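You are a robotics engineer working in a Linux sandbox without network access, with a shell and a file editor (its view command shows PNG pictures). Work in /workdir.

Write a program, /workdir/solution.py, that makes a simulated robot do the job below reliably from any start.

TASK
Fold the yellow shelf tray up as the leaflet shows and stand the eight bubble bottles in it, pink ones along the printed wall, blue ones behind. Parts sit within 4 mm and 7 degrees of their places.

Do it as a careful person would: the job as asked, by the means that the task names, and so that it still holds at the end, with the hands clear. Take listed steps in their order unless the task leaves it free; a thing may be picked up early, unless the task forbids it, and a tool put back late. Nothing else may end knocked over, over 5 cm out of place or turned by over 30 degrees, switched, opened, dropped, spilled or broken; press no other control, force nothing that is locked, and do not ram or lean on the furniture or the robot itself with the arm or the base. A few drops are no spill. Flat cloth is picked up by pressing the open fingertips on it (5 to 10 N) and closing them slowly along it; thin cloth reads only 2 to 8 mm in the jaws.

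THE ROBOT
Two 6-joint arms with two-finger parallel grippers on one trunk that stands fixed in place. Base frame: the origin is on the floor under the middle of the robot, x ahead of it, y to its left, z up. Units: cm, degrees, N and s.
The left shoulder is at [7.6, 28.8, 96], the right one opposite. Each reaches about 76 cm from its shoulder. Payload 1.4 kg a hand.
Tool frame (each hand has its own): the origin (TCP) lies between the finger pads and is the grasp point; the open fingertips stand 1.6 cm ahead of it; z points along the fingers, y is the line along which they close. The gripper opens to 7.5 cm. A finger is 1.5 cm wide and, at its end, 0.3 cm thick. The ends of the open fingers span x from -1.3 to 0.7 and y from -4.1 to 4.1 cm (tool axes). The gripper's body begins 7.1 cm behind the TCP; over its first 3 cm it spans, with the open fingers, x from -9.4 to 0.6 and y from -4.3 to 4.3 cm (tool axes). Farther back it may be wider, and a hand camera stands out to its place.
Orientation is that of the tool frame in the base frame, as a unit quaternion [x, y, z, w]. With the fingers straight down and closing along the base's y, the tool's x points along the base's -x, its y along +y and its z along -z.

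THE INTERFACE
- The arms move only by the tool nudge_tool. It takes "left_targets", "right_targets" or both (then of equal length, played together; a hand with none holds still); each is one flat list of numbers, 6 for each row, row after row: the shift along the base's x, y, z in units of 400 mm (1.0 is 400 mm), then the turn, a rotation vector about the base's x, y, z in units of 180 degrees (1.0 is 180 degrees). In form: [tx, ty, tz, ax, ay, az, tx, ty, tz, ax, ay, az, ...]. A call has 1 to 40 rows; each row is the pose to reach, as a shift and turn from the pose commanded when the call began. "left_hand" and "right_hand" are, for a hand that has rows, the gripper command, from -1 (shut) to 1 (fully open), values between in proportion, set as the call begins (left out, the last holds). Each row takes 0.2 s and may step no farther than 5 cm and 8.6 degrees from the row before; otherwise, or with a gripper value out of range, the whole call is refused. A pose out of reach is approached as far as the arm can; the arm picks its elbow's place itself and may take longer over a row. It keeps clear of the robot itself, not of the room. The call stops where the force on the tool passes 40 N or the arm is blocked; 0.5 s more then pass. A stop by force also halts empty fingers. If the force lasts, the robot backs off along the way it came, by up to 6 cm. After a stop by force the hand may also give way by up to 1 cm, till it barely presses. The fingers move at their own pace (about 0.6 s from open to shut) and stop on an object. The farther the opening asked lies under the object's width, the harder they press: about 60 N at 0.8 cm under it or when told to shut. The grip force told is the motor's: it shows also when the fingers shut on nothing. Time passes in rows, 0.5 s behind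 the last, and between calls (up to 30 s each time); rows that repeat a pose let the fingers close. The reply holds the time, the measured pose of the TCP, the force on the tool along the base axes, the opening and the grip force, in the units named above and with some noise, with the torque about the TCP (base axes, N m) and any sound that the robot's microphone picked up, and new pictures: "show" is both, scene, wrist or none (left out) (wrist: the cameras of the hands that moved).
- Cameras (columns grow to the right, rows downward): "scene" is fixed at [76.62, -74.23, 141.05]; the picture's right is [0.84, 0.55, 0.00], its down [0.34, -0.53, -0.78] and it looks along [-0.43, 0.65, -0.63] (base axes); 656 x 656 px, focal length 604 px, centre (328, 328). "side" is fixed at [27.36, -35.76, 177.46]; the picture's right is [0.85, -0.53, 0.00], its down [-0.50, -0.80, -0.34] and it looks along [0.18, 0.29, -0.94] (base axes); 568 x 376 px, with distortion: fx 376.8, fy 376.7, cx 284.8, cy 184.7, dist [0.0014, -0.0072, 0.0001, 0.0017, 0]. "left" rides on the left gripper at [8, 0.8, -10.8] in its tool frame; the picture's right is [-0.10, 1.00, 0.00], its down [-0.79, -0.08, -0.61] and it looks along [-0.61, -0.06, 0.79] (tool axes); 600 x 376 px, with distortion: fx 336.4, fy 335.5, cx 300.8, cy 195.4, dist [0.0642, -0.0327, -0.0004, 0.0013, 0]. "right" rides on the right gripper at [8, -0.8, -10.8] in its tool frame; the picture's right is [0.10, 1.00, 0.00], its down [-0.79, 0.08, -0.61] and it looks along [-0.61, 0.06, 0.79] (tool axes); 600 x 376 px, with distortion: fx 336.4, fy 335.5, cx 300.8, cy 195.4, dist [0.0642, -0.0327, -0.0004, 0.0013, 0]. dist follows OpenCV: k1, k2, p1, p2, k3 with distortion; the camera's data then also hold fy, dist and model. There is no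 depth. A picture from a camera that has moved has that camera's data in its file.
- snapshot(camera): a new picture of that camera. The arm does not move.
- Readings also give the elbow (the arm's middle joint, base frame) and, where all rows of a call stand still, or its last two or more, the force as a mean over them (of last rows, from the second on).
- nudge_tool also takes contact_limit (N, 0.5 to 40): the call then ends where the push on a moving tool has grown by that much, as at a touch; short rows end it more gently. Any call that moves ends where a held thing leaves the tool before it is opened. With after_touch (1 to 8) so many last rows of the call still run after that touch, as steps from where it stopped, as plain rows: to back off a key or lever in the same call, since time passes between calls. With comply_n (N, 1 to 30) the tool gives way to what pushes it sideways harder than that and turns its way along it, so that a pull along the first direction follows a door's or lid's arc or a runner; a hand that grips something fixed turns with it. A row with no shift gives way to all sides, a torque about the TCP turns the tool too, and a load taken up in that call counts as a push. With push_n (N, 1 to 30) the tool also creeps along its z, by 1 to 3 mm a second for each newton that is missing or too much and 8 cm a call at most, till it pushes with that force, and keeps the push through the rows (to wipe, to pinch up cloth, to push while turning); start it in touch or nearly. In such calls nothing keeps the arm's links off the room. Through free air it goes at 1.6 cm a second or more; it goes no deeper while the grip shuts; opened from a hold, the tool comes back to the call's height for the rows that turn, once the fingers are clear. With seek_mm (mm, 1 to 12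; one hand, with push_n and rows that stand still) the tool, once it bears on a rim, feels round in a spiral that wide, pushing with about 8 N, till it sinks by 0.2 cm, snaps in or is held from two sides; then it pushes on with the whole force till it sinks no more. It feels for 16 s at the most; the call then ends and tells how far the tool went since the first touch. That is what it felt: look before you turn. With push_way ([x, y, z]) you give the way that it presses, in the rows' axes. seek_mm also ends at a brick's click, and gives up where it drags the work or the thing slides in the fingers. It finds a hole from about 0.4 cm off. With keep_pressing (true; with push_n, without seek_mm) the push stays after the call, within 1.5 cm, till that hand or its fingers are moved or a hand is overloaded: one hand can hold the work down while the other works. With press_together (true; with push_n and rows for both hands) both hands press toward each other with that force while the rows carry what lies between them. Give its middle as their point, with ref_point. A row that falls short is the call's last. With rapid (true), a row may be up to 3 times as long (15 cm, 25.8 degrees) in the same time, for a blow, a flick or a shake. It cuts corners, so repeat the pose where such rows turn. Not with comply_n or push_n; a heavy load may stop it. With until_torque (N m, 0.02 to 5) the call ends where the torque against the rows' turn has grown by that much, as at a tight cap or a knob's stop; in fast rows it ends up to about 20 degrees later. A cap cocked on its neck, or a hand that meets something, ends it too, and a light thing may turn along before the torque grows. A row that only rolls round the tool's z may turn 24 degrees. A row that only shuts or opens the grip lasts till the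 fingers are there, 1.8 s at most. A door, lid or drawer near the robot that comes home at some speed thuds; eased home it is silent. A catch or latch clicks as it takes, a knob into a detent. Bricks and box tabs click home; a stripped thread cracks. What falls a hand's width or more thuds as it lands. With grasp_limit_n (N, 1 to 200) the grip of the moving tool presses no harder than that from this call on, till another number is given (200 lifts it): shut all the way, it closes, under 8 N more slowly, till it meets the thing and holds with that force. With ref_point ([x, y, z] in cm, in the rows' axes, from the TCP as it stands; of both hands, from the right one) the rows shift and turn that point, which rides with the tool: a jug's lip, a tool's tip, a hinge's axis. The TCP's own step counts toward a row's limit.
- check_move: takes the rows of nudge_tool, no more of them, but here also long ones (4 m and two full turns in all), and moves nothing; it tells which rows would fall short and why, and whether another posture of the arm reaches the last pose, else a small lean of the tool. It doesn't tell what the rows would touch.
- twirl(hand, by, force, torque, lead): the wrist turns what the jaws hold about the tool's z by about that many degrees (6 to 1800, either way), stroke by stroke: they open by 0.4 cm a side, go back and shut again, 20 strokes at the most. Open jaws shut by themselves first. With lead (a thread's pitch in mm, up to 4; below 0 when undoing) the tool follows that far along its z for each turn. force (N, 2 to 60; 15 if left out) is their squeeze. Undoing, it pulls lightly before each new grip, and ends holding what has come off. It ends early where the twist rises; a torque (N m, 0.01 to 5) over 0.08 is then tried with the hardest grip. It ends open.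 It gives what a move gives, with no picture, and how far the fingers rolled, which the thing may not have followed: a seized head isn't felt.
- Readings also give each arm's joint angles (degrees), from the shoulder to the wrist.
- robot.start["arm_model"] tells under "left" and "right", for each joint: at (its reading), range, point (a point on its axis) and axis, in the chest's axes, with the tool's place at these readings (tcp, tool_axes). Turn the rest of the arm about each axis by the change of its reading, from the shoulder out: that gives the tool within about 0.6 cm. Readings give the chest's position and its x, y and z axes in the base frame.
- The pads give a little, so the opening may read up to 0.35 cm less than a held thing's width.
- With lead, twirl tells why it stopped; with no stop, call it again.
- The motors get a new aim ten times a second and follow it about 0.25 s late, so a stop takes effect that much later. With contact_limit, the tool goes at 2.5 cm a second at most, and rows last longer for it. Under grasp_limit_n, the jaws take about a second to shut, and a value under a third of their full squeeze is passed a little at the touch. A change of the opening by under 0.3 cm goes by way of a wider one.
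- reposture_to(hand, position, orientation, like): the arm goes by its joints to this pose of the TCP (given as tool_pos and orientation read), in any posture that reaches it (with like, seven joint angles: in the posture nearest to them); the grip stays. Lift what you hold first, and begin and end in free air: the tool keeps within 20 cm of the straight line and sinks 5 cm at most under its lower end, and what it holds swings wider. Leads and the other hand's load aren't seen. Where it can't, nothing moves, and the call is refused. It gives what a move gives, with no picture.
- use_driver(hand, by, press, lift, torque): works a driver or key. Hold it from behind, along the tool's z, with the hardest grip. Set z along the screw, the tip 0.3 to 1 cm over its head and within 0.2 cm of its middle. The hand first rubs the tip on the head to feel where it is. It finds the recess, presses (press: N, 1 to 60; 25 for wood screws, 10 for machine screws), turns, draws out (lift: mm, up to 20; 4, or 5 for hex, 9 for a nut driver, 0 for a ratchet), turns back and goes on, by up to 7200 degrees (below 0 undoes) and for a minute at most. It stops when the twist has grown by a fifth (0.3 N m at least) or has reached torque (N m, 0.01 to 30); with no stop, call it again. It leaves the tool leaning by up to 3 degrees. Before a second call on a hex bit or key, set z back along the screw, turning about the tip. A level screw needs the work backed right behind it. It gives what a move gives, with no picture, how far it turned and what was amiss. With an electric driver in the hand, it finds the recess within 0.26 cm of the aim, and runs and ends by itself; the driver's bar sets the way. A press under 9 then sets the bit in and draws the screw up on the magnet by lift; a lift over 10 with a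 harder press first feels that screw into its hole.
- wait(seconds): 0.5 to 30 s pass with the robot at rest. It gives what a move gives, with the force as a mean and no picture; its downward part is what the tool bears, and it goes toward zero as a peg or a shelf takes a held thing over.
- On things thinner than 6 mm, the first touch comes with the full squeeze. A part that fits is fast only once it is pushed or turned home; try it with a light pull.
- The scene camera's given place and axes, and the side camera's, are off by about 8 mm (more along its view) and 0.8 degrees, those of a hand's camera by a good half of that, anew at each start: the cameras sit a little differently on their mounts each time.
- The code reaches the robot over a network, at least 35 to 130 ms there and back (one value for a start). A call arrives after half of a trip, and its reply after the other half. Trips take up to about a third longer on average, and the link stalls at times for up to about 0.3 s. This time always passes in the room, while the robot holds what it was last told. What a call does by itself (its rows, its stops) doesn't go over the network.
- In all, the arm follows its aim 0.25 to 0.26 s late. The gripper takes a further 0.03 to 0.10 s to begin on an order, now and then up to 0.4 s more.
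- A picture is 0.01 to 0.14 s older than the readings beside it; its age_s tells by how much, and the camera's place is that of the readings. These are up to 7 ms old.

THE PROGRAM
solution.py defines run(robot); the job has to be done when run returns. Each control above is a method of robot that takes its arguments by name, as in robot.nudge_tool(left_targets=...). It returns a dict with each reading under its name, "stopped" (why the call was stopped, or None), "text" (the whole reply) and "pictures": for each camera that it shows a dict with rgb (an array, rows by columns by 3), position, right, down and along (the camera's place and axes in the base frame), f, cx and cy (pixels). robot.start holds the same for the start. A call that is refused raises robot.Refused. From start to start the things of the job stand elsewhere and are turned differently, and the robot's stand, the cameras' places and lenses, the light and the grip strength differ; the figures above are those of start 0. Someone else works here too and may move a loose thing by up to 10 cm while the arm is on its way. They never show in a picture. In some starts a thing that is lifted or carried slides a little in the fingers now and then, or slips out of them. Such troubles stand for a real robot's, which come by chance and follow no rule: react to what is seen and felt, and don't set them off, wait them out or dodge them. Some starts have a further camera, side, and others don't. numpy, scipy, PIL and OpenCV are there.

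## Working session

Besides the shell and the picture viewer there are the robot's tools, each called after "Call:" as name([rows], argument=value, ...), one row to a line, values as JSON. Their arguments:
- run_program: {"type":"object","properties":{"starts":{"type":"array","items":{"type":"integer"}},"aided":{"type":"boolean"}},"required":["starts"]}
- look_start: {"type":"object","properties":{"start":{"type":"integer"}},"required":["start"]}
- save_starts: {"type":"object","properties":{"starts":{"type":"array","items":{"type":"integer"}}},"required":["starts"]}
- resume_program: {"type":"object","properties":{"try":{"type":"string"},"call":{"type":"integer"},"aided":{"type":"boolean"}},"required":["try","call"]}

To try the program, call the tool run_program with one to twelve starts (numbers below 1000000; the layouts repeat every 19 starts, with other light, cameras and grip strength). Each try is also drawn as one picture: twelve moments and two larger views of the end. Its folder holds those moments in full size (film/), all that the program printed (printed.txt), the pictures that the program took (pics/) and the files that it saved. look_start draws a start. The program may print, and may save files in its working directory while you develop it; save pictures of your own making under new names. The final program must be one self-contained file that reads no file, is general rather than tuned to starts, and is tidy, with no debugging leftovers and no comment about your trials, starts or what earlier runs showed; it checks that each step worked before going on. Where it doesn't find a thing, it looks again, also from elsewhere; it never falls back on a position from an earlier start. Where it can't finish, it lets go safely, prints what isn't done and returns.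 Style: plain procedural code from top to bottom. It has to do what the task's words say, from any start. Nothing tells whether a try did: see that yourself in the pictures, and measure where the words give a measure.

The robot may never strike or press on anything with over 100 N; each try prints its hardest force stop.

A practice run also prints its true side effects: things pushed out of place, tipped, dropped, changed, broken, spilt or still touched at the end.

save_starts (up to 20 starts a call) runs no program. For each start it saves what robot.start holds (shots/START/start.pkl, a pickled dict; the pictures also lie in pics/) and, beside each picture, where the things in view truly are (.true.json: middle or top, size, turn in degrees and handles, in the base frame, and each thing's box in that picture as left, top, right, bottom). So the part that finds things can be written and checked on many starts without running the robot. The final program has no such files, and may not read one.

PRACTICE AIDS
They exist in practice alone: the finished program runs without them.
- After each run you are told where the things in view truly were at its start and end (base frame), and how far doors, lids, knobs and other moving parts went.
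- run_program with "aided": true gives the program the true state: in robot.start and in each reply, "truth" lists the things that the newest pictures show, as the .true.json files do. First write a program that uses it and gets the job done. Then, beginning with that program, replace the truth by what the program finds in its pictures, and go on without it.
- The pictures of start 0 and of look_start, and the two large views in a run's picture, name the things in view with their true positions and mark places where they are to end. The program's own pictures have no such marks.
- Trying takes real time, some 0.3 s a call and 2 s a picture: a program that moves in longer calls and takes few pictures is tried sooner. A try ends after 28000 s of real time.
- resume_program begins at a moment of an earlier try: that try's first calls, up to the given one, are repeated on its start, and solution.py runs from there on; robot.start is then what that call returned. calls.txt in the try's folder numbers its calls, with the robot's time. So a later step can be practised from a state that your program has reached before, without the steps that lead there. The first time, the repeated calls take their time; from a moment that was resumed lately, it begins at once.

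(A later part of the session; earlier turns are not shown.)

Call:
resume_program(try="005_start12", call=19)

```text
start 12: the program ran to its end; ended at 85 s after 32 calls; force stops 0; side effects: none; picture: runs/039_start12/film.png
truly, at the start (base frame, cm): yellow shelf tray middle [41.3, 5.9, 74.1], turned -96.0 degrees; small bubble bottle middle [30.9, 36.8, 79.9], turned -14.0 degrees; small bubble bottle middle [32.9, -22.4, 79.9], turned -9.0 degrees; small bubble bottle middle [32.3, 43.9, 79.9], turned 5.0 degrees; small bubble bottle middle [36.4, -37.4, 79.9], turned 78.0 degrees; small bubble bottle middle [43.8, -26.0, 79.9], turned 88.0 degrees; small bubble bottle middle [38.5, 32.4, 79.9], turned 24.0 degrees; small bubble bottle middle [57.7, -31.5, 79.9], turned -5.0 degrees; small bubble bottle middle [56.7, 45.2, 79.9], turned 160.0 degrees; yellow shelf tray left front ear middle [35.0, 19.3, 74.1], turned to -0.0 degrees (shut 90.0, open 0.0); yellow shelf tray right front ear middle [32.2, -5.7, 74.1], turned to 0.0 degrees (shut 90.0, open 0.0); yellow shelf tray right inner wall middle [39.2, -12.5, 74.1], turned to -0.0 degrees (shut 90.0, open 0.0); yellow shelf tray right wall top middle [39.5, -9.8, 74.1], turned to -0.0 degrees (shut 90.0, open 0.0); yellow shelf tray left outer wall middle [42.8, 18.9, 74.1], turned to 0.0 degrees (shut 90.0, open 0.0); yellow shelf tray left wall top middle [43.1, 21.6, 74.1], turned to -0.0 degrees (shut 90.0, open 0.0); yellow shelf tray right outer wall middle [39.8, -7.0, 74.1], turned to 0.0 degrees (shut 90.0, open 0.0)
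truly, at the end (base frame, cm): yellow shelf tray middle [41.3, 5.9, 74.1], turned -96.0 degrees; small bubble bottle middle [30.9, 36.8, 79.9], turned -14.0 degrees; small bubble bottle middle [32.9, -22.4, 79.9], turned -9.0 degrees; small bubble bottle middle [32.3, 43.9, 79.9], turned 5.0 degrees; small bubble bottle middle [36.4, -37.4, 79.9], turned 78.0 degrees; small bubble bottle middle [43.8, -26.0, 79.9], turned 88.0 degrees; small bubble bottle middle [38.5, 32.4, 79.9], turned 24.0 degrees; small bubble bottle middle [57.7, -31.5, 79.9], turned -5.0 degrees; small bubble bottle middle [56.7, 45.2, 79.9], turned 160.0 degrees; yellow shelf tray left front ear middle [35.0, 19.3, 74.1], turned to -0.0 degrees (shut 90.0, open 0.0); yellow shelf tray left inner wall middle [43.4, 24.3, 74.1], turned to -0.0 degrees (shut 90.0, open 0.0); yellow shelf tray left wall top middle [43.1, 21.6, 74.1], turned to -0.0 degrees (shut 90.0, open 0.0); yellow shelf tray left outer wall middle [42.8, 18.9, 74.1], turned to 0.0 degrees (shut 90.0, open 0.0); yellow shelf tray right inner wall middle [39.2, -12.5, 74.1], turned to -0.0 degrees (shut 90.0, open 0.0); yellow shelf tray left back ear middle [50.4, 17.5, 74.1], turned to 0.0 degrees (shut 90.0, open 0.0); yellow shelf tray front wall middle [33.4, 6.8, 74.1], turned to -0.0 degrees (shut 90.0, open 0.0)
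truly, parts that move: yellow shelf tray left front ear turns from 90 (shut) to 0 (open) degrees: -0 at the start, -0 to -0 on the way, -0 at the end; yellow shelf tray right front ear turns from 90 (shut) to 0 (open) degrees: 0 at the start, 0 to 0 on the way, 0 at the end; yellow shelf tray right inner wall turns from 90 (shut) to 0 (open) degrees: -0 at the start, -0 to -0 on the way, -0 at the end; yellow shelf tray right wall top turns from 90 (shut) to 0 (open) degrees: -0 at the start, -0 to -0 on the way, -0 at the end; yellow shelf tray left outer wall turns from 90 (shut) to 0 (open) degrees: 0 at the start, 0 to 0 on the way, 0 at the end; yellow shelf tray left wall top turns from 90 (shut) to 0 (open) degrees: -0 at the start, -0 to -0 on the way, -0 at the end; yellow shelf tray right outer wall turns from 90 (shut) to 0 (open) degrees: 0 at the start, 0 to 0 on the way, 0 at the end; yellow shelf tray left inner wall turns from 90 (shut) to 0 (open) degrees: -0 at the start, -0 to -0 on the way, -0 at the end
left 0 mean [-0.08  0.08 -0.09 -0.03 -0.07  0.22 -0.15  0.15 -0.37] sd [0.08 0.08 0.17 0.23 0.32 0.33 1.71 0.87 0.68]
  sync (array([ 0.01, -0.06, -0.22]), array([-0.2,  0. ,  0.2])) 0.8000000000000043
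left 1 mean [-0.06 -0.05 -0.02  0.03  0.03  0.08 -0.21  0.35  0.02] sd [0.08 0.06 0.16 0.12 0.22 0.38 1.86 0.72 0.75]
  sync (array([ 0.02, -0.1 , -0.09]), array([-0. , -0.1,  0.4])) 0.7999999999999972
  wait (array([ 0.05, -0.1 , -0.06]), array([-0. , -0.1,  0.4]))
right 0 mean [-0.1  -0.05  0.01 -0.25  0.17  0.03  0.16 -0.14 -0.17] sd [0.1  0.09 0.23 0.27 0.36 0.29 1.4  2.17 0.74]
  sync (array([ 0.08,  0.03, -0.26]), array([-0.1, -0.2,  0.2])) 0.7999999999999972
right 1 mean [-0.04 -0.03 -0.03 -0.25  0.03 -0.05 -0.22  0.18  0.05] sd [0.1  0.1  0.22 0.26 0.27 0.29 1.32 1.7  0.75]
  sync (array([ 0.04,  0.03, -0.26]), array([-0.3, -0.1,  0.2])) 0.7000000000000028
  wait (array([ 0.06,  0.03, -0.21]), array([-0.1, -0.2,  0.1]))
```

```bash
cd /workdir && ls && ls dev src && cat mk.sh && cat src/a_arms.py
```

```text
dev
mk.sh
pics
runs
shots
solution.py
src
start0
dev:
base.py
cal.py
cal2.py
e1.py
e10.py
e11.py
e12.py
e13.py
e14.py
e15.py
e16.py
e2.py
e3.py
e4.py
e5.py
e6.py
e7.py
e8.py
e9.py
fing.py
geo.py
kin.py
lay.py
mont.py
off.py
r1.py
rect.py
rectall.py
t.py
t_search.py
views.pkl
x_common.py

src:
a_arms.py
b_vision.py
#!/bin/bash
# mk.sh experiment [checkpoint]
cat src/a_arms.py src/b_vision.py dev/x_common.py > solution.py
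if [ -n "$2" ]; then python3 -c "
import base64,zlib,sys; print('STATE='+repr(base64.b64encode(zlib.compress(open('$2','rb').read())).decode()))" >> solution.py; fi
cat $1 >> solution.py
"""Fold a roll-end shelf tray and stand eight bottles in it.

Units are cm, degrees and N. The tray's frame has its origin on the table under the middle
of its floor, x toward the back wall, y toward the left end and z up.
"""
import cv2
import numpy as np
from scipy import ndimage
from scipy.optimize import least_squares
from scipy.spatial.transform import Rotation

HANDS = ("left", "right")
SIDE = {"left": 1, "right": -1}
OTHER = {"left": "right", "right": "left"}
JOINTS = [0, 1, 3, 4, 5, 6]
TABLE_Z = 74.0
UP = np.array([0.0, 0.0, 1.0])
DOWN = np.diag([-1.0, 1.0, -1.0])
TIP = np.array([0.6, 0.0, 1.6])

S = {}


class Trouble(Exception):
    """A step that could not be done."""


# ---------------------------------------------------------------- geometry

def unit(v):
    v = np.asarray(v, float)
    return v / np.linalg.norm(v, axis=-1, keepdims=True)


def turn(axis, degrees):
    x, y, z = axis
    k = np.array([[0, -z, y], [z, 0, -x], [-y, x, 0]], float)
    a = np.radians(degrees)
    return np.eye(3) + np.sin(a) * k + (1 - np.cos(a)) * k @ k


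def rot_x(degrees):
    return turn((1, 0, 0), degrees)


def rot_y(degrees):
    return turn((0, 1, 0), degrees)


def rot_z(degrees):
    return turn((0, 0, 1), degrees)


def rotvec(matrix):
    return Rotation.from_matrix(matrix).as_rotvec()


def from_rotvec(vector):
    return cv2.Rodrigues(np.asarray(vector, float))[0]


def pose(position, rotation=np.eye(3)):
    out = np.eye(4)
    out[:3, :3] = rotation
    out[:3, 3] = position
    return out


def inverse(frame):
    return pose(-frame[:3, :3].T @ frame[:3, 3], frame[:3, :3].T)


def apply(frame, points):
    return np.asarray(points, float) @ frame[:3, :3].T + frame[:3, 3]


def blend(a, b, t):
    swing = from_rotvec(t * rotvec(b[:3, :3] @ a[:3, :3].T))
    return pose(a[:3, 3] + t * (b[:3, 3] - a[:3, 3]), swing @ a[:3, :3])


def apart(a, b):
    """Distance and angle between two poses."""
    angle = np.degrees(np.linalg.norm(rotvec(b[:3, :3] @ a[:3, :3].T)))
    return np.linalg.norm(b[:3, 3] - a[:3, 3]), angle


# ---------------------------------------------------------------- arms

def load_arms(start):
    chest = np.array(start["chest position"], float)
    for hand in HANDS:
        model = start["arm_model"][hand]
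        axes = Rotation.from_matrix(np.array(model["tool_axes"]).T).as_matrix()
        S[hand] = {
            "at": np.array(model["at"])[JOINTS],
            "range": np.array(model["range"])[JOINTS],
            "points": np.array(model["point"])[JOINTS] + chest,
            "axes": unit(np.array(model["axis"])[JOINTS]),
            "home": pose(np.array(model["tcp"]) + chest, axes),
            "offsets": np.zeros(7),
            "trim": np.eye(4),
            "bias": np.zeros(6),
            "command": reading(hand, start),
            "joints": np.array(start[hand + "_joint angles"])[JOINTS],
        }


def reading(hand, reply):
    axes = Rotation.from_quat(reply[hand + "_orientation"]).as_matrix()
    return pose(reply[hand + "_tool_pos"], axes)


def forward(hand, joints):
    """The tool's pose, with each joint's place and axis."""
    arm = S[hand]
    frame, points, axes = np.eye(4), [], []
    for point, axis, angle in zip(arm["points"], arm["axes"], joints - arm["at"]):
        points.append(apply(frame, point))
        axes.append(frame[:3, :3] @ axis)
        swing = turn(axis, angle)
        frame = frame @ pose(point - swing @ point, swing)
    return frame @ arm["home"], np.array(points), np.array(axes)


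def true_joints(hand, joints, offsets=None):
    """Joint angles with their zero errors and the wrist's sag under the hand's weight."""
    offsets = S[hand]["offsets"] if offsets is None else offsets
    out = joints + offsets[:6]
    out[3] += offsets[6] * np.sin(np.radians(180 - joints[1:4].sum()))
    return out


def solve(hand, goal, joints=None):
    """Joint readings that put the tool at goal, and how far they miss it."""
    arm = S[hand]
    if joints is None:
        dx, dy = goal[:2, 3] - arm["points"][0, :2]
        joints = np.array([np.degrees(np.arctan2(dy, dx)) * arm["axes"][0, 2], 30, 70, 50, 90, 0])
    for _ in range(30):
        tool, points, axes = forward(hand, true_joints(hand, joints))
        error = np.r_[goal[:3, 3] - tool[:3, 3], 20 * rotvec(goal[:3, :3] @ tool[:3, :3].T)]
        if np.linalg.norm(error) < 0.01:
            break
        jacobian = np.vstack([np.cross(axes, tool[:3, 3] - points).T, 20 * axes.T])
        step = np.degrees(np.linalg.solve(jacobian.T @ jacobian + np.eye(6), jacobian.T @ error))
        step *= min(1.0, 25 / np.abs(step).max())
        joints = np.clip(joints + step, *arm["range"].T)
    return joints, np.linalg.norm(error)


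def room(hand, goal):
    """Degrees that the tightest joint has to spare at goal; negative out of reach."""
    joints, miss = solve(hand, goal)
    if miss > 0.05:
        return -miss
    low, high = S[hand]["range"].T
    return min((joints - low - [0, 0, 14, 0, 0, 0]).min(), (high - joints).min())


def corrected(hand, read, joints, offsets=None):
    """Where the tool truly is when the motors tell the pose read."""
    true = forward(hand, true_joints(hand, joints, offsets))[0]
    return true @ inverse(forward(hand, joints)[0]) @ read


def tool(hand):
    joints = np.array(S["reply"][hand + "_joint angles"])[JOINTS]
    return S[hand]["trim"] @ corrected(hand, reading(hand, S["reply"]), joints)


def aim(hand):
    """Where the tool was last told to be."""
    return S[hand]["trim"] @ forward(hand, true_joints(hand, S[hand]["joints"]))[0]


def joints_now(hand):
    """The joint angles, refined on the finer reading of the tool's pose."""
    return solve(hand, inverse(S[hand]["trim"]) @ tool(hand), np.array(S["reply"][hand + "_joint angles"])[JOINTS])[0]


def line(start, goal, step=3.0, swing=6.5):
    distance, angle = apart(start, goal)
    count = max(1, int(np.ceil(distance / step)), int(np.ceil(angle / swing)))
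    return [blend(start, goal, (i + 1) / count) for i in range(count)]


def through(hand, goals, step=3.0, swing=6.5):
    path = [aim(hand)]
    for goal in goals:
        path += line(path[-1], goal, step, swing)
    return path[1:]


def play(paths, grips=None, hold=0, biases=None, **options):
    """Run the hands through their lists of poses; returns why a call stopped, or None.

    A bias is added to the joint angles to make the soft joints bear a load; it fades in over the path.
    """
    count = max(len(path) for path in paths.values()) + hold
    commands = {}
    for hand, path in paths.items():
        arm, commands[hand] = S[hand], []
        joints, bias = arm["joints"], (biases or {}).get(hand, np.zeros(6))
        steps = max(len(path), int(np.abs(bias - arm["bias"]).max() / 2) + 1)
        for i in range(steps):
            goal = path[min(i, len(path) - 1)]
            joints, miss = solve(hand, inverse(arm["trim"]) @ goal, joints)
            if miss > 0.3:
                raise Trouble(f"the {hand} arm cannot reach {goal[:3, 3].round(1)}")
            now = arm["bias"] + (bias - arm["bias"]) * (i + 1) / steps
            commands[hand].append((forward(hand, joints + now)[0], joints, now))
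        count = max(count, steps + hold)
    for hand, gap in (grips or {}).items():
        options[hand + "_hand"] = float(np.clip(gap / 3.75 - 1, -1, 1))
    for first in range(0, count, 40):
        rows = {hand: (rows + rows[-1:] * count)[first:min(count, first + 40)] for hand, rows in commands.items()}
        for hand in rows:
            base = S[hand]["command"]
            options[hand + "_targets"] = [
                float(value) for row, _, _ in rows[hand]
                for value in np.r_[(row[:3, 3] - base[:3, 3]) / 40,
                                   rotvec(row[:3, :3] @ base[:3, :3].T) / np.pi]]
        reply = S["reply"] = S["robot"].nudge_tool(**options)
        stopped = reply["stopped"] or next(
            (text for text in reply["text"].splitlines() if "out of reach" in text), None)
        for hand in rows:
            arm = S[hand]
            arm["command"], arm["joints"], arm["bias"] = rows[hand][-1]
            if stopped:
                arm["command"], arm["joints"], arm["bias"] = reading(hand, reply), joints_now(hand), np.zeros(6)
        if stopped:
            return stopped
    return None


def go(hand, *goals, step=3.0, swing=6.5, gap=None, bias=None, **options):
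    grips = None if gap is None else {hand: gap}
    biases = None if bias is None else {hand: bias}
    return play({hand: through(hand, goals, step, swing)}, grips, biases=biases, **options)
```

```bash
cd /workdir && cat dev/x_common.py
```

```text
import pickle, base64, zlib
np.set_printoptions(suppress=True,precision=2,linewidth=200)
class Counting:
    def __init__(s,r,n=0): s.r=r; s.n=n; s.start=r.start; s.Refused=r.Refused
    def __getattr__(s,k):
        f=getattr(s.r,k)
        def g(*a,**kw):
            s.n+=1; out=f(*a,**kw)
            if out.get('stopped'): print('  STOP call',s.n,out['stopped'])
            if 'out of reach' in out['text']: print('  SHORT call',s.n,[l for l in out['text'].split('\n') if 'out of reach' in l])
            if 'sound' in out['text'] or 'heard' in out['text']: print('  SOUND call',s.n,[l for l in out['text'].split('\n') if 'sound' in l or 'heard' in l])
            return out
        return g
def checkpoint(name):
    d={k:v for k,v in S.items() if k not in('robot','reply')}; d['n']=S['robot'].n
    pickle.dump(d,open(f'ck_{name}.pkl','wb')); print('checkpoint',name,'call',d['n'])
def restore(robot):
    S.update(pickle.loads(zlib.decompress(base64.b64decode(STATE)))); S['robot']=Counting(robot,S['n']); S['reply']=robot.start
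    for h in HANDS: S[h].setdefault('bias',np.zeros(6))
def T(): return tray_frame(S['place'])
def lean(az,tilt,roll=0,side=0): return rot_z(az)@rot_y(-tilt)@rot_x(side)@DOWN@rot_z(roll)
def at(p,R,tip=TIP):
    return T()@pose(np.array(p,float)-R@tip,R)
def tip_in_tray(h,tip=TIP): return apply(inverse(T())@tool(h),tip)
def truth(r=None):
    r=r or S['reply']; o={}
    for t in r.get('truth',[]):
        if 'yellow' in t['name']:
            n=''.join(w[0] for w in t['name'].split()[3:])
            o[n or 'T']=t['now'] if n else (t['centre'],t['yaw'],t['tilt'])
    return o
def say(tag,h,tip=TIP):
    r=S['reply']; print(S['robot'].n,tag,h[0],'tip',tip_in_tray(h,tip),'F',(np.array(r[h+'_force'])@T()[:3,:3]).round(0),'g',r[h+'_finger_gap'],r[h+'_grasp_force'],' '.join(f'{k}={v}' for k,v in truth().items() if (abs(v)>.4 if k!='T' else S.get('lastT')!=v)))
    S['lastT']=truth().get('T',S.get('lastT'))
def azim(h,p):
    w=apply(T(),p); return np.degrees(np.arctan2(w[1]-30*SIDE[h],w[0]-6))-S['place'][2]
def park(h): return pose((27,36*SIDE[h],97),rot_y(-15)@DOWN)
def survey(robot):
    S['robot']=Counting(robot); S['reply']=robot.start; load_arms(robot.start)
    V=[make_view(p) for p in robot.start['pictures'].values()]
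    S['place'],sc=search_blank(V,[v['pose'] for v in V])
    play({h:through(h,[park(h)],4.5,8) for h in HANDS},{h:7.5 for h in HANDS})
    sight=[]; flat=dict.fromkeys(FOLDS,0.)
    for h in HANDS:
        s=SIDE[h]; views=[]
        for p,da,tilt,roll in [((3,0,17),0,12,0),((2,2*s,9),0,15,-45*s),((0,0,8),0,25,30*s),((0,2*s,16),0,15,0)]:
            az=azim(h,p)
            while room(h,at(p,lean(az,tilt,roll)))<4: tilt+=3
            go(h,at(p,lean(az,tilt,roll)),step=4.5,swing=8,hold=1); views.append(snap(h))
        go(h,park(h),step=4.5,swing=8)
        S[h]['mount'],n=fit_mount(views); print(h,'mount',S[h]['mount'][:3,3],n)
        for v in views:
            cam=hand_camera(v)
            if v is views[0]: pl,_=search_blank([v],[cam]); cam=T()@inverse(tray_frame(pl))@cam; c0=cam@inverse(hand_camera(v))
            cam,m=fit_camera(v,c0@hand_camera(v),S['place'],flat,(25,15,8,4,3))
            e=outline_misfit(v,inverse(cam)@T(),flat,m); print(len(e),np.median(np.abs(e)).round(2),end='; ')
            sight.append((v,inverse(T())@cam))
    print('rms',calibrate(sight),S['place'],S['left']['offsets'],S['right']['offsets'])
def camtip(h,angles=None):
    v=snap(h); cam,m=fit_camera(v,S[h]['trim']@hand_camera(v),S['place'],angles or S['angles'],(8,4,3))
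    t=apply(inverse(T())@cam@inverse(S[h]['mount']),TIP); print('  camtip',h[0],t,'model',tip_in_tray(h),len(m[0])); return t
def check(h,*goals):
    base=S[h]['command']; rows=[]; j=S[h]['joints']
    for g in goals:
        j,miss=solve(h,g,j); row=forward(h,j)[0]
        rows+=[float(v) for v in np.r_[(row[:3,3]-base[:3,3])/40,rotvec(row[:3,:3]@base[:3,:3].T)/np.pi]]
    return S['robot'].check_move(**{h+'_targets':rows})
def jac(h,q,tip=np.zeros(3)):
    t,P,A=forward(h,true_joints(h,q)); return np.cross(A,apply(t,tip)-P).T/100
def qnow(h):
    q=np.array(S['reply'][h+'_joint angles'])[JOINTS]; return q
KP=np.array([400,420,420,13,12,10.])
def loaded(h,goal,F,tip=TIP):
    q,_=solve(h,goal,S[h]['joints']); dq=np.degrees(jac(h,q,tip).T@(T()[:3,:3]@np.array(F,float))/KP)
    return forward(h,true_joints(h,q+dq))[0]
def lowest(R,gap=0,which=0):
    """lowest corner of the finger ends (tool coords); which=+-1 picks one finger"""
    c=np.array([(x,s*(gap/2+y),1.6) for x in (-.5,.6) for s in ((which,) if which else (1,-1)) for y in (0,.2)])
    return c[np.argmin(c@R[2])]

def about(p,axis,deg):
    W=turn(axis,deg); p=np.array(p,float); return T()@pose(p-W@p,W)@inverse(T())
def scene(h='left'):
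    S['reply']=S['robot'].nudge_tool(**{h+'_targets':[0.]*6},show='scene')
def Ft(h): return np.array(S['reply'][h+'_force'])@T()[:3,:3]
def retruth(h='left'):
    t=truth()
    if 'T' not in t: scene(h); t=truth()
    if 'T' in t: S['place']=np.array([*t['T'][0][:2],t['T'][1]+90])
def hold(h,p,R,F=22,gap=0,tip=TIP):
    go(h,at((*p,7),R,tip),at((*p,1.2),R,tip),gap=gap); return go(h,loaded(h,at((*p,.3),R,tip),(0,0,-F),tip),step=.5,hold=1)
def up(h,dz=7,**k): return go(h,pose((0,0,dz))@aim(h),**k)
MID=np.array([.6,0,1.6])
def cop(h,axis):
    r=S['reply']; F=Ft(h); tq=np.array(r[h+'_torque'])@T()[:3,:3]
    tq=tq-np.cross((inverse(T())@tool(h))[:3,:3]@MID/100,F); return 100*tq@axis/max(F[2],3)
def seat(h,c,R0,axis,d,press,want=(-2.3,.5),mid=-1):
    for i in range(9):
        go(h,loaded(h,at(c,turn(axis,d)@R0,MID),(0,0,-press),MID),step=.4,swing=4,hold=2); x=cop(h,axis)
        if want[0]<x<want[1]: break
        d+=np.clip((x-mid)*.2,-.8,.8)
    return d
def grip(h): return S['reply'][h+'_finger_gap'],S['reply'][h+'_grasp_force']
def check2(paths):
    kw={}
    for h,goals in paths.items():
        base=S[h]['command']; rows=[]; j=S[h]['joints']
        for g in goals:
            j,miss=solve(h,g,j); row=forward(h,j)[0]
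            rows+=[float(v) for v in np.r_[(row[:3,3]-base[:3,3])/40,rotvec(row[:3,:3]@base[:3,:3].T)/np.pi]]
        kw[h+'_targets']=rows
    return S['robot'].r.check_move(**kw)

LOG=[]
def log(h):
    r=S['reply']; LOG.append((h,S[h]['joints']+S[h]['bias'],joints_now(h),np.array(r[h+'_force']),np.array(r[h+'_torque'])))
    pickle.dump(LOG,open('log.pkl','wb'))
def load(h,goal,F,tip=TIP):
    q,_=solve(h,inverse(S[h]['trim'])@goal,S[h]['joints']); return np.degrees(jac(h,q,tip).T@(T()[:3,:3]@np.array(F,float))/KP)
def press(h,R,tip,F,z=None,**k):
    p=tip_in_tray(h,tip)
    if z is not None: p[2]=z
    g=at(p,R,tip); out=go(h,g,bias=load(h,g,F,tip),**k); log(h); return out
def follow(h,g,gain=.7,lead=0,**k):
    b=S[h]['bias']+gain*(S[h]['joints']-joints_now(h)); out=go(h,g,bias=b,**k); log(h); return out
def wait(s): S['reply']=S['robot'].wait(seconds=s)
def hold(h,p,R,F=30,gap=0,tip=TIP):
    go(h,at((*p,9),R,tip),at((*p,1.2),R,tip),gap=gap,grasp_limit_n=200)
    g=at((*p,.2),R,tip); go(h,g,bias=load(h,g,(0,0,-12),tip),step=.4)
    for i in range(2): press(h,R,tip,(0,0,-F),hold=1)
    S['holder']=(h,R,tip,F)
def both(h,g,F,tip,share=.6,**k):
    o,R,t,P=S['holder']; go_=at(tip_in_tray(o,t),R,t)
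    return play({h:through(h,[g],.3,3),o:through(o,[go_])},biases={h:load(h,g,F,tip),o:load(o,go_,(-share*F[0],-share*F[1],-P),t)},**k)
def sync(h,goal=None):
    goal=aim(h) if goal is None else goal
    q,_=solve(h,inverse(S[h]['trim'])@goal,S[h]['joints']); c=forward(h,q)[0]
    S['reply']=S['robot'].reposture_to(hand=h,position=[float(v) for v in c[:3,3]],orientation=[float(v) for v in Rotation.from_matrix(c[:3,:3]).as_quat()],like=[float(v) for v in np.insert(q,2,0)])
    S[h].update(command=c,joints=q,bias=np.zeros(6))
def diff(h):
    r=reading(h,S['reply']); c=S[h]['command']; return (r[:3,3]-c[:3,3]).round(2),np.degrees(rotvec(r[:3,:3]@c[:3,:3].T)).round(1)
```

```bash
cd /workdir && cat src/b_vision.py
```

```text
# ---------------------------------------------------------------- cameras

def camera_pose(picture):
    axes = np.column_stack([picture["right"], picture["down"], picture["along"]])
    return pose(picture["position"], Rotation.from_matrix(axes).as_matrix())


def project(picture, points):
    """Pixels of points given in the camera's frame."""
    depth = np.maximum(points[..., 2], 0.5)
    x, y = np.clip(points[..., 0] / depth, -9, 9), np.clip(points[..., 1] / depth, -9, 9)
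    k1, k2, p1, p2, k3 = picture.get("dist", np.zeros(5))
    r = np.minimum(x * x + y * y, 1.4)
    gain = 1 + r * (k1 + r * (k2 + r * k3))
    u = picture["f"] * (x * gain + 2 * p1 * x * y + p2 * (r + 2 * x * x)) + picture["cx"]
    v = picture.get("fy", picture["f"]) * (y * gain + p1 * (r + 2 * y * y) + 2 * p2 * x * y)
    return np.stack([u, v + picture["cy"]], -1)


def sample(image, pixels, outside=np.nan):
    return ndimage.map_coordinates(image, [pixels[..., 1], pixels[..., 0]], order=1, cval=outside)


def make_view(picture):
    rgb = picture["rgb"].astype(np.float32)
    red, green, blue = rgb[..., 0], rgb[..., 1], rgb[..., 2]
    view = dict(picture, light=rgb.max(2), pose=camera_pose(picture))
    view["yellow"] = 0.8 * np.minimum(red, 1.25 * green) - blue
    view["card"] = (view["yellow"] > 0.27 * view["light"] + 3) & (green > 0.55 * red) & (green < 1.05 * red)
    return view


def hand_view(hand, reply):
    view = make_view(reply["pictures"][hand])
    view.update(hand=hand, read=reading(hand, reply), gap=reply[hand + "_finger_gap"],
                joints=np.array(reply[hand + "_joint angles"])[JOINTS])
    return view


def snap(camera):
    if camera not in HANDS:
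        return make_view(S["robot"].snapshot(camera=camera)["pictures"][camera])
    S["reply"] = S["robot"].nudge_tool(**{camera + "_targets": [0.0] * 6}, show="wrist")
    return hand_view(camera, S["reply"])


def hand_camera(view, offsets=None):
    hand = view["hand"]
    return corrected(hand, view["read"], view["joints"], offsets) @ S[hand]["mount"]


def edge_normals(view, points, tangents, outward):
    """Pixels of edge points given in the camera's frame, with the edges' outward normals."""
    pixels = project(view, points)
    along = project(view, points + 0.02 * tangents) - pixels
    normals = unit(along[:, ::-1] * [1, -1] + 1e-9)
    side = ((project(view, points + 0.02 * outward) - pixels) * normals).sum(1)
    return pixels, normals * np.where(side < 0, -1, 1)[:, None]


def find_steps(image, pixels, normals, reach):
    """The steepest fall of the image along each normal: its offset, and its height."""
    offsets = np.arange(-reach - 2, reach + 2.01, 0.5)
    profile = sample(image, pixels[:, None] + offsets[:, None] * normals[:, None])
    fall = np.nan_to_num(profile[:, :-4] - profile[:, 4:])
    best = np.clip((fall * (1 - 0.3 * np.abs(offsets[2:-2]) / (reach + 1))).argmax(1), 1, fall.shape[1] - 2)
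    before, peak, after = (fall[np.arange(len(best)), best + i] for i in (-1, 0, 1))
    fine = np.clip(0.5 * (before - after) / np.minimum(before - 2 * peak + after, -1e-6), -1, 1)
    offset = offsets[best + 2] + 0.5 * fine
    return offset, np.where(np.abs(offset) <= reach, peak, 0)


FINGER_EDGES = (
    ((0.6, 0.33, 1.3), (0.61, 0.76, -1.12), np.linspace(0.1, 0.85, 8), (0, 1, 0)),
    ((0.61, 0.76, -1.12), (0.63, 2.4, -5.11), np.linspace(0.1, 0.7, 6), (0, 1, 0)),
    ((0.6, 0.0, 1.6), (0.6, 0.2, 1.6), np.linspace(0.4, 0.8, 4), (0.6, 0, 0.8)),
    ((-1.01, 0.0, 1.2), (-4.32, 0.18, -2.5), np.linspace(0.1, 0.9, 6), (0, -1, 0)),
)


def fit_mount(views):
    """The hand camera's pose in the tool's frame, from the outline of the open fingers."""
    nominal = inverse(views[0]["read"]) @ views[0]["pose"]
    points, tangents, outward = [], [], []
    for a, b, shares, normal in FINGER_EDGES:
        a, b = np.array(a), np.array(b)
        for mirror in ([1, 1, 1], [1, -1, 1]):
            points += list((a + shares[:, None] * (b - a) + [0, views[0]["gap"] / 2, 0]) * mirror)
            tangents += [(b - a) * mirror] * len(shares)
            outward += [np.array(normal) * mirror] * len(shares)
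    points, tangents, outward = np.array(points), np.array(tangents), np.array(outward)
    dark = -np.minimum(np.max([view["light"] for view in views], 0), 140)

    def mount(x):
        return pose(nominal[:3, 3] + x[:3], from_rotvec(x[3:]) @ nominal[:3, :3])

    x = np.zeros(6)
    for reach in (30, 18, 10, 5, 3):
        to_camera = inverse(mount(x))
        axes = to_camera[:3, :3].T
        pixels, normals = edge_normals(views[0], apply(to_camera, points), tangents @ axes, outward @ axes)
        offset, height = find_steps(dark, pixels, normals, reach)
        found = pixels + offset[:, None] * normals

        def misfit(x):
            error = ((project(views[0], apply(inverse(mount(x)), points)) - found) * normals).sum(1)
            return np.r_[error[height > 20], x[:3] / 2, x[3:] / (0.002 if reach > 5 else 0.015)]

        x = least_squares(misfit, x, loss="cauchy", f_scale=reach / 4).x
    return mount(x), (np.abs(offset[height > 20]) < 1).sum()


# ---------------------------------------------------------------- the tray's shape

CARD = 0.3
WALL_HINGE, WALL_EDGE = 5.44, 10.35
EAR_HINGE, EAR_EDGE = 10.2, 15.24
END_HINGE, TOP_HINGE, INNER_HINGE, INNER_EDGE = 10.52, 15.43, 16.11, 20.82


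def make_panels():
    """Each panel's parent, hinge point, hinge axis and outline on the flat blank."""
    panels = {"floor": (None, None, None, np.array([(1, 1), (-1, 1), (-1, -1), (1, -1)]) * (WALL_HINGE, END_HINGE))}
    for sx in (1, -1):
        outline = [(WALL_HINGE, -10.3), (WALL_EDGE, -10.3), (WALL_EDGE, 10.3), (WALL_HINGE, 10.3)]
        panels["wall", sx] = ("floor", (sx * WALL_HINGE, 0), (0, -sx, 0), np.array(outline) * (sx, 1))
        for sy in (1, -1):
            outline = [(5.65, EAR_HINGE), (10.15, EAR_HINGE), (9.98, 12.73), (8.55, EAR_EDGE), (6.0, EAR_EDGE), (5.65, 14.9)]
            panels["ear", sx, sy] = (("wall", sx), (0, sy * EAR_HINGE), (sy, 0, 0), np.array(outline) * (sx, sy))
    for sy in (1, -1):
        parent = "floor"
        for name, near, far, near_width, far_width in (
                ("outer", END_HINGE, TOP_HINGE, 5.45, 5.45), ("top", TOP_HINGE, INNER_HINGE, 5.2, 5.2),
                ("inner", INNER_HINGE, INNER_EDGE, 5.18, 4.89)):
            outline = [(-near_width, near), (near_width, near), (far_width, far), (-far_width, far)]
            panels[name, sy] = (parent, (0, sy * near), (sy, 0, 0), np.array(outline) * (1, sy))
            parent = (name, sy)
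    return panels


def make_edge_points(panels):
    """Points along all panel edges and slot rims: panel, place, tangent, outward way, is a slot."""
    outlines = [(name, panel[3], False) for name, panel in panels.items()]
    slot = np.array([(1.72, 9.65), (3.99, 9.65), (3.99, 10.1), (1.72, 10.1)])
    outlines += [("floor", slot * (sx, sy), True) for sx in (1, -1) for sy in (1, -1)]
    rows = []
    for name, outline, is_slot in outlines:
        for a, b in zip(outline, np.roll(outline, -1, 0)):
            tangent = unit(b - a)
            normal = np.array([tangent[1], -tangent[0]])
            normal *= np.sign(normal @ (a - outline.mean(0))) * (-1 if is_slot else 1)
            count = int(np.linalg.norm(b - a) / 0.55 + 0.5)
            for share in (np.arange(count) + 1) / (count + 1):
                point = a + share * (b - a)
                on_tab = name[0] == "inner" and abs(point[1]) > INNER_EDGE - 0.01 and 1.6 < abs(point[0]) < 4.1
                if not on_tab:
                    rows.append([list(panels).index(name), *point, CARD / 2, *tangent, 0, *normal, 0, is_slot])
    rows = np.array(rows)
    return rows[:, 0].astype(int), rows[:, 1:4], rows[:, 4:7], rows[:, 7:10], rows[:, 10] > 0


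PANELS = make_panels()
FOLDS = list(PANELS)[1:]
EDGE_PANEL, EDGE_POINT, EDGE_TANGENT, EDGE_OUTWARD, EDGE_IS_SLOT = make_edge_points(PANELS)


def panel_frames(angles):
    """For each panel, the map from the flat blank to the tray folded by these angles."""
    frames = {"floor": np.eye(4)}
    for name in FOLDS:
        parent, point, axis, _ = PANELS[name]
        point, swing = np.array([*point, CARD / 2]), turn(axis, angles[name])
        frames[name] = frames[parent] @ pose(point - swing @ point, swing)
    return frames


def outlines(angles):
    frames = panel_frames(angles)
    return [apply(frames[name], np.c_[panel[3], np.full(len(panel[3]), CARD / 2)]) for name, panel in PANELS.items()]


def edge_points(angles, chosen=slice(None)):
    frames = np.array(list(panel_frames(angles).values()))[EDGE_PANEL[chosen]]
    points, tangents, outward = (np.einsum("nij,nj->ni", frames[:, :3, :3], v[chosen])
                                 for v in (EDGE_POINT, EDGE_TANGENT, EDGE_OUTWARD))
    return points + frames[:, :3, 3], tangents, outward


def tray_frame(place):
    return pose((place[0], place[1], TABLE_Z), rot_z(place[2]))


def draw_panels(view, to_camera, shapes):
    mask = np.zeros(view["light"].shape, np.uint8)
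    shares = np.linspace(0, 1, 6, endpoint=False)[:, None, None]
    for shape in shapes:
        dense = (shape + shares * (np.roll(shape, -1, 0) - shape)).transpose(1, 0, 2).reshape(-1, 3)
        cv2.fillPoly(mask, [np.round(project(view, apply(to_camera, dense)) * 16).astype(np.int32)], 1, shift=4)
    return mask


def match_outline(view, to_camera, angles, reach):
    """Pair the model's outline with the card's: edge indices, found pixels and normals."""
    points, tangents, outward = edge_points(angles)
    points, axes = apply(to_camera, points), to_camera[:3, :3].T
    pixels, normals = edge_normals(view, points, tangents @ axes, outward @ axes)
    shapes = outlines(angles)
    raised = draw_panels(view, to_camera, shapes[1:]).astype(np.float32)
    whole = np.maximum(raised, draw_panels(view, to_camera, shapes[:1]))
    free = (sample(whole, pixels + 2 * normals) < 0.5) & (sample(whole, pixels + 4 * normals) < 0.5)
    free = np.where(EDGE_IS_SLOT, (sample(raised, pixels) < 0.5) & (reach <= 4), free) & (points[:, 2] > 3)
    offset, height = find_steps(view["yellow"], pixels, normals, reach)
    found = pixels + offset[:, None] * normals
    inside = sample(view["light"], found - 2.5 * normals)
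    beyond = sample(view["light"], found + np.where(EDGE_IS_SLOT, 1.5, 3.5)[:, None] * normals)
    on_card = sample(view["card"].astype(np.float32), found - 2.5 * normals) > 0.5
    good = free & on_card & (height > 0.14 * inside) & (beyond > 0.45 * inside)
    return np.flatnonzero(good), found[good], normals[good]


def outline_misfit(view, to_camera, angles, matches):
    chosen, found, normals = matches
    pixels = project(view, apply(to_camera, edge_points(angles, chosen)[0]))
    return ((pixels - found) * normals).sum(1)


def top_view(view, camera, z, xs, ys):
    """The card mask as seen on a level plane: 1 card, -1 something else, 0 unseen or dark."""
    grid = np.stack([*np.meshgrid(xs, ys), np.full((len(ys), len(xs)), z)], -1)
    points = apply(inverse(camera), grid)
    image = np.where(view["card"], 1.0, np.where(view["light"] > 70, -1.0, 0.0))
    return (sample(image, project(view, points), 0) * (points[..., 2] > 3)).astype(np.float32)


def search_blank(views, cameras):
    """Rough place of the flat blank, and the share of it that the views show."""
    cell, half = 0.5, 48
    xs, ys = np.arange(-10, 100, cell), np.arange(-65, 65, cell)
    votes = np.clip(sum(top_view(v, c, TABLE_Z, xs, ys) for v, c in zip(views, cameras)), -0.5, 1)
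    shapes, best = outlines(dict.fromkeys(FOLDS, 0.0)), (-np.inf, None)
    for yaw in np.arange(-90, 90, 1.5):
        stencil = np.zeros((2 * half + 1,) * 2, np.float32)
        for shape in shapes:
            cv2.fillPoly(stencil, [np.round(((shape @ rot_z(yaw).T)[:, :2] / cell + half) * 16).astype(np.int32)], 1, shift=4)
        rim = cv2.dilate(stencil, np.ones((7, 7))) - stencil
        scores = cv2.matchTemplate(votes, stencil - 0.7 * rim, cv2.TM_CCORR) / stencil.sum()
        _, score, _, (column, row) = cv2.minMaxLoc(scores)
        if score > best[0]:
            best = (score, np.array([xs[column + half], ys[row + half], yaw]))
    return best[1], best[0]


def shifted(camera, x, about):
    """The camera turned by x[3:] about a point and moved by x[:3]."""
    swing = from_rotvec(x[3:6])
    return pose(about - swing @ about + x[:3], swing) @ camera


def fit_camera(view, camera, place, angles, reaches):
    """Correct a camera's pose on the tray as it is believed to lie; also gives the matches."""
    tray, x = tray_frame(place), np.zeros(6)
    for reach in reaches:
        matches = match_outline(view, inverse(shifted(camera, x, tray[:3, 3])) @ tray, angles, reach)

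        def misfit(x):
            to_camera = inverse(shifted(camera, x, tray[:3, 3])) @ tray
            return np.r_[outline_misfit(view, to_camera, angles, matches), x[:3] * reach / 8, x[3:] * reach * 4]

        x = least_squares(misfit, x, loss="cauchy", f_scale=reach / 4).x
    return shifted(camera, x, tray[:3, 3]), matches


def calibrate(sightings):
    """Fit both arms' joint errors and the blank's place to views of the flat blank."""
    flat = dict.fromkeys(FOLDS, 0.0)
    spread = np.array([1.0, 2, 2, 2, 2, 2, 0.6])
    usual = np.array([0, 0, 0, 0, 0, 0, 1.0])

    def misfit(x):
        offsets = dict(zip(HANDS, x[3:].reshape(2, 7)))
        out = [(offsets[hand] - usual) / spread for hand in HANDS]
        for view, in_tray in sightings:
            seen = tray_frame(x) @ in_tray
            model = hand_camera(view, offsets[view["hand"]])
            point = apply(inverse(in_tray), np.zeros(3))
            out += [(apply(model, point) - apply(seen, point)) / 0.12,
                    np.degrees(rotvec(model[:3, :3] @ seen[:3, :3].T)) / 0.3]
        return np.concatenate(out)

    fit = least_squares(misfit, np.r_[S["place"], S["left"]["offsets"], S["right"]["offsets"]], loss="soft_l1", f_scale=2)
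    S["place"], S["angles"] = fit.x[:3], flat
    S["left"]["offsets"], S["right"]["offsets"] = fit.x[3:].reshape(2, 7)
    return np.sqrt(np.mean(fit.fun[14:] ** 2))
```

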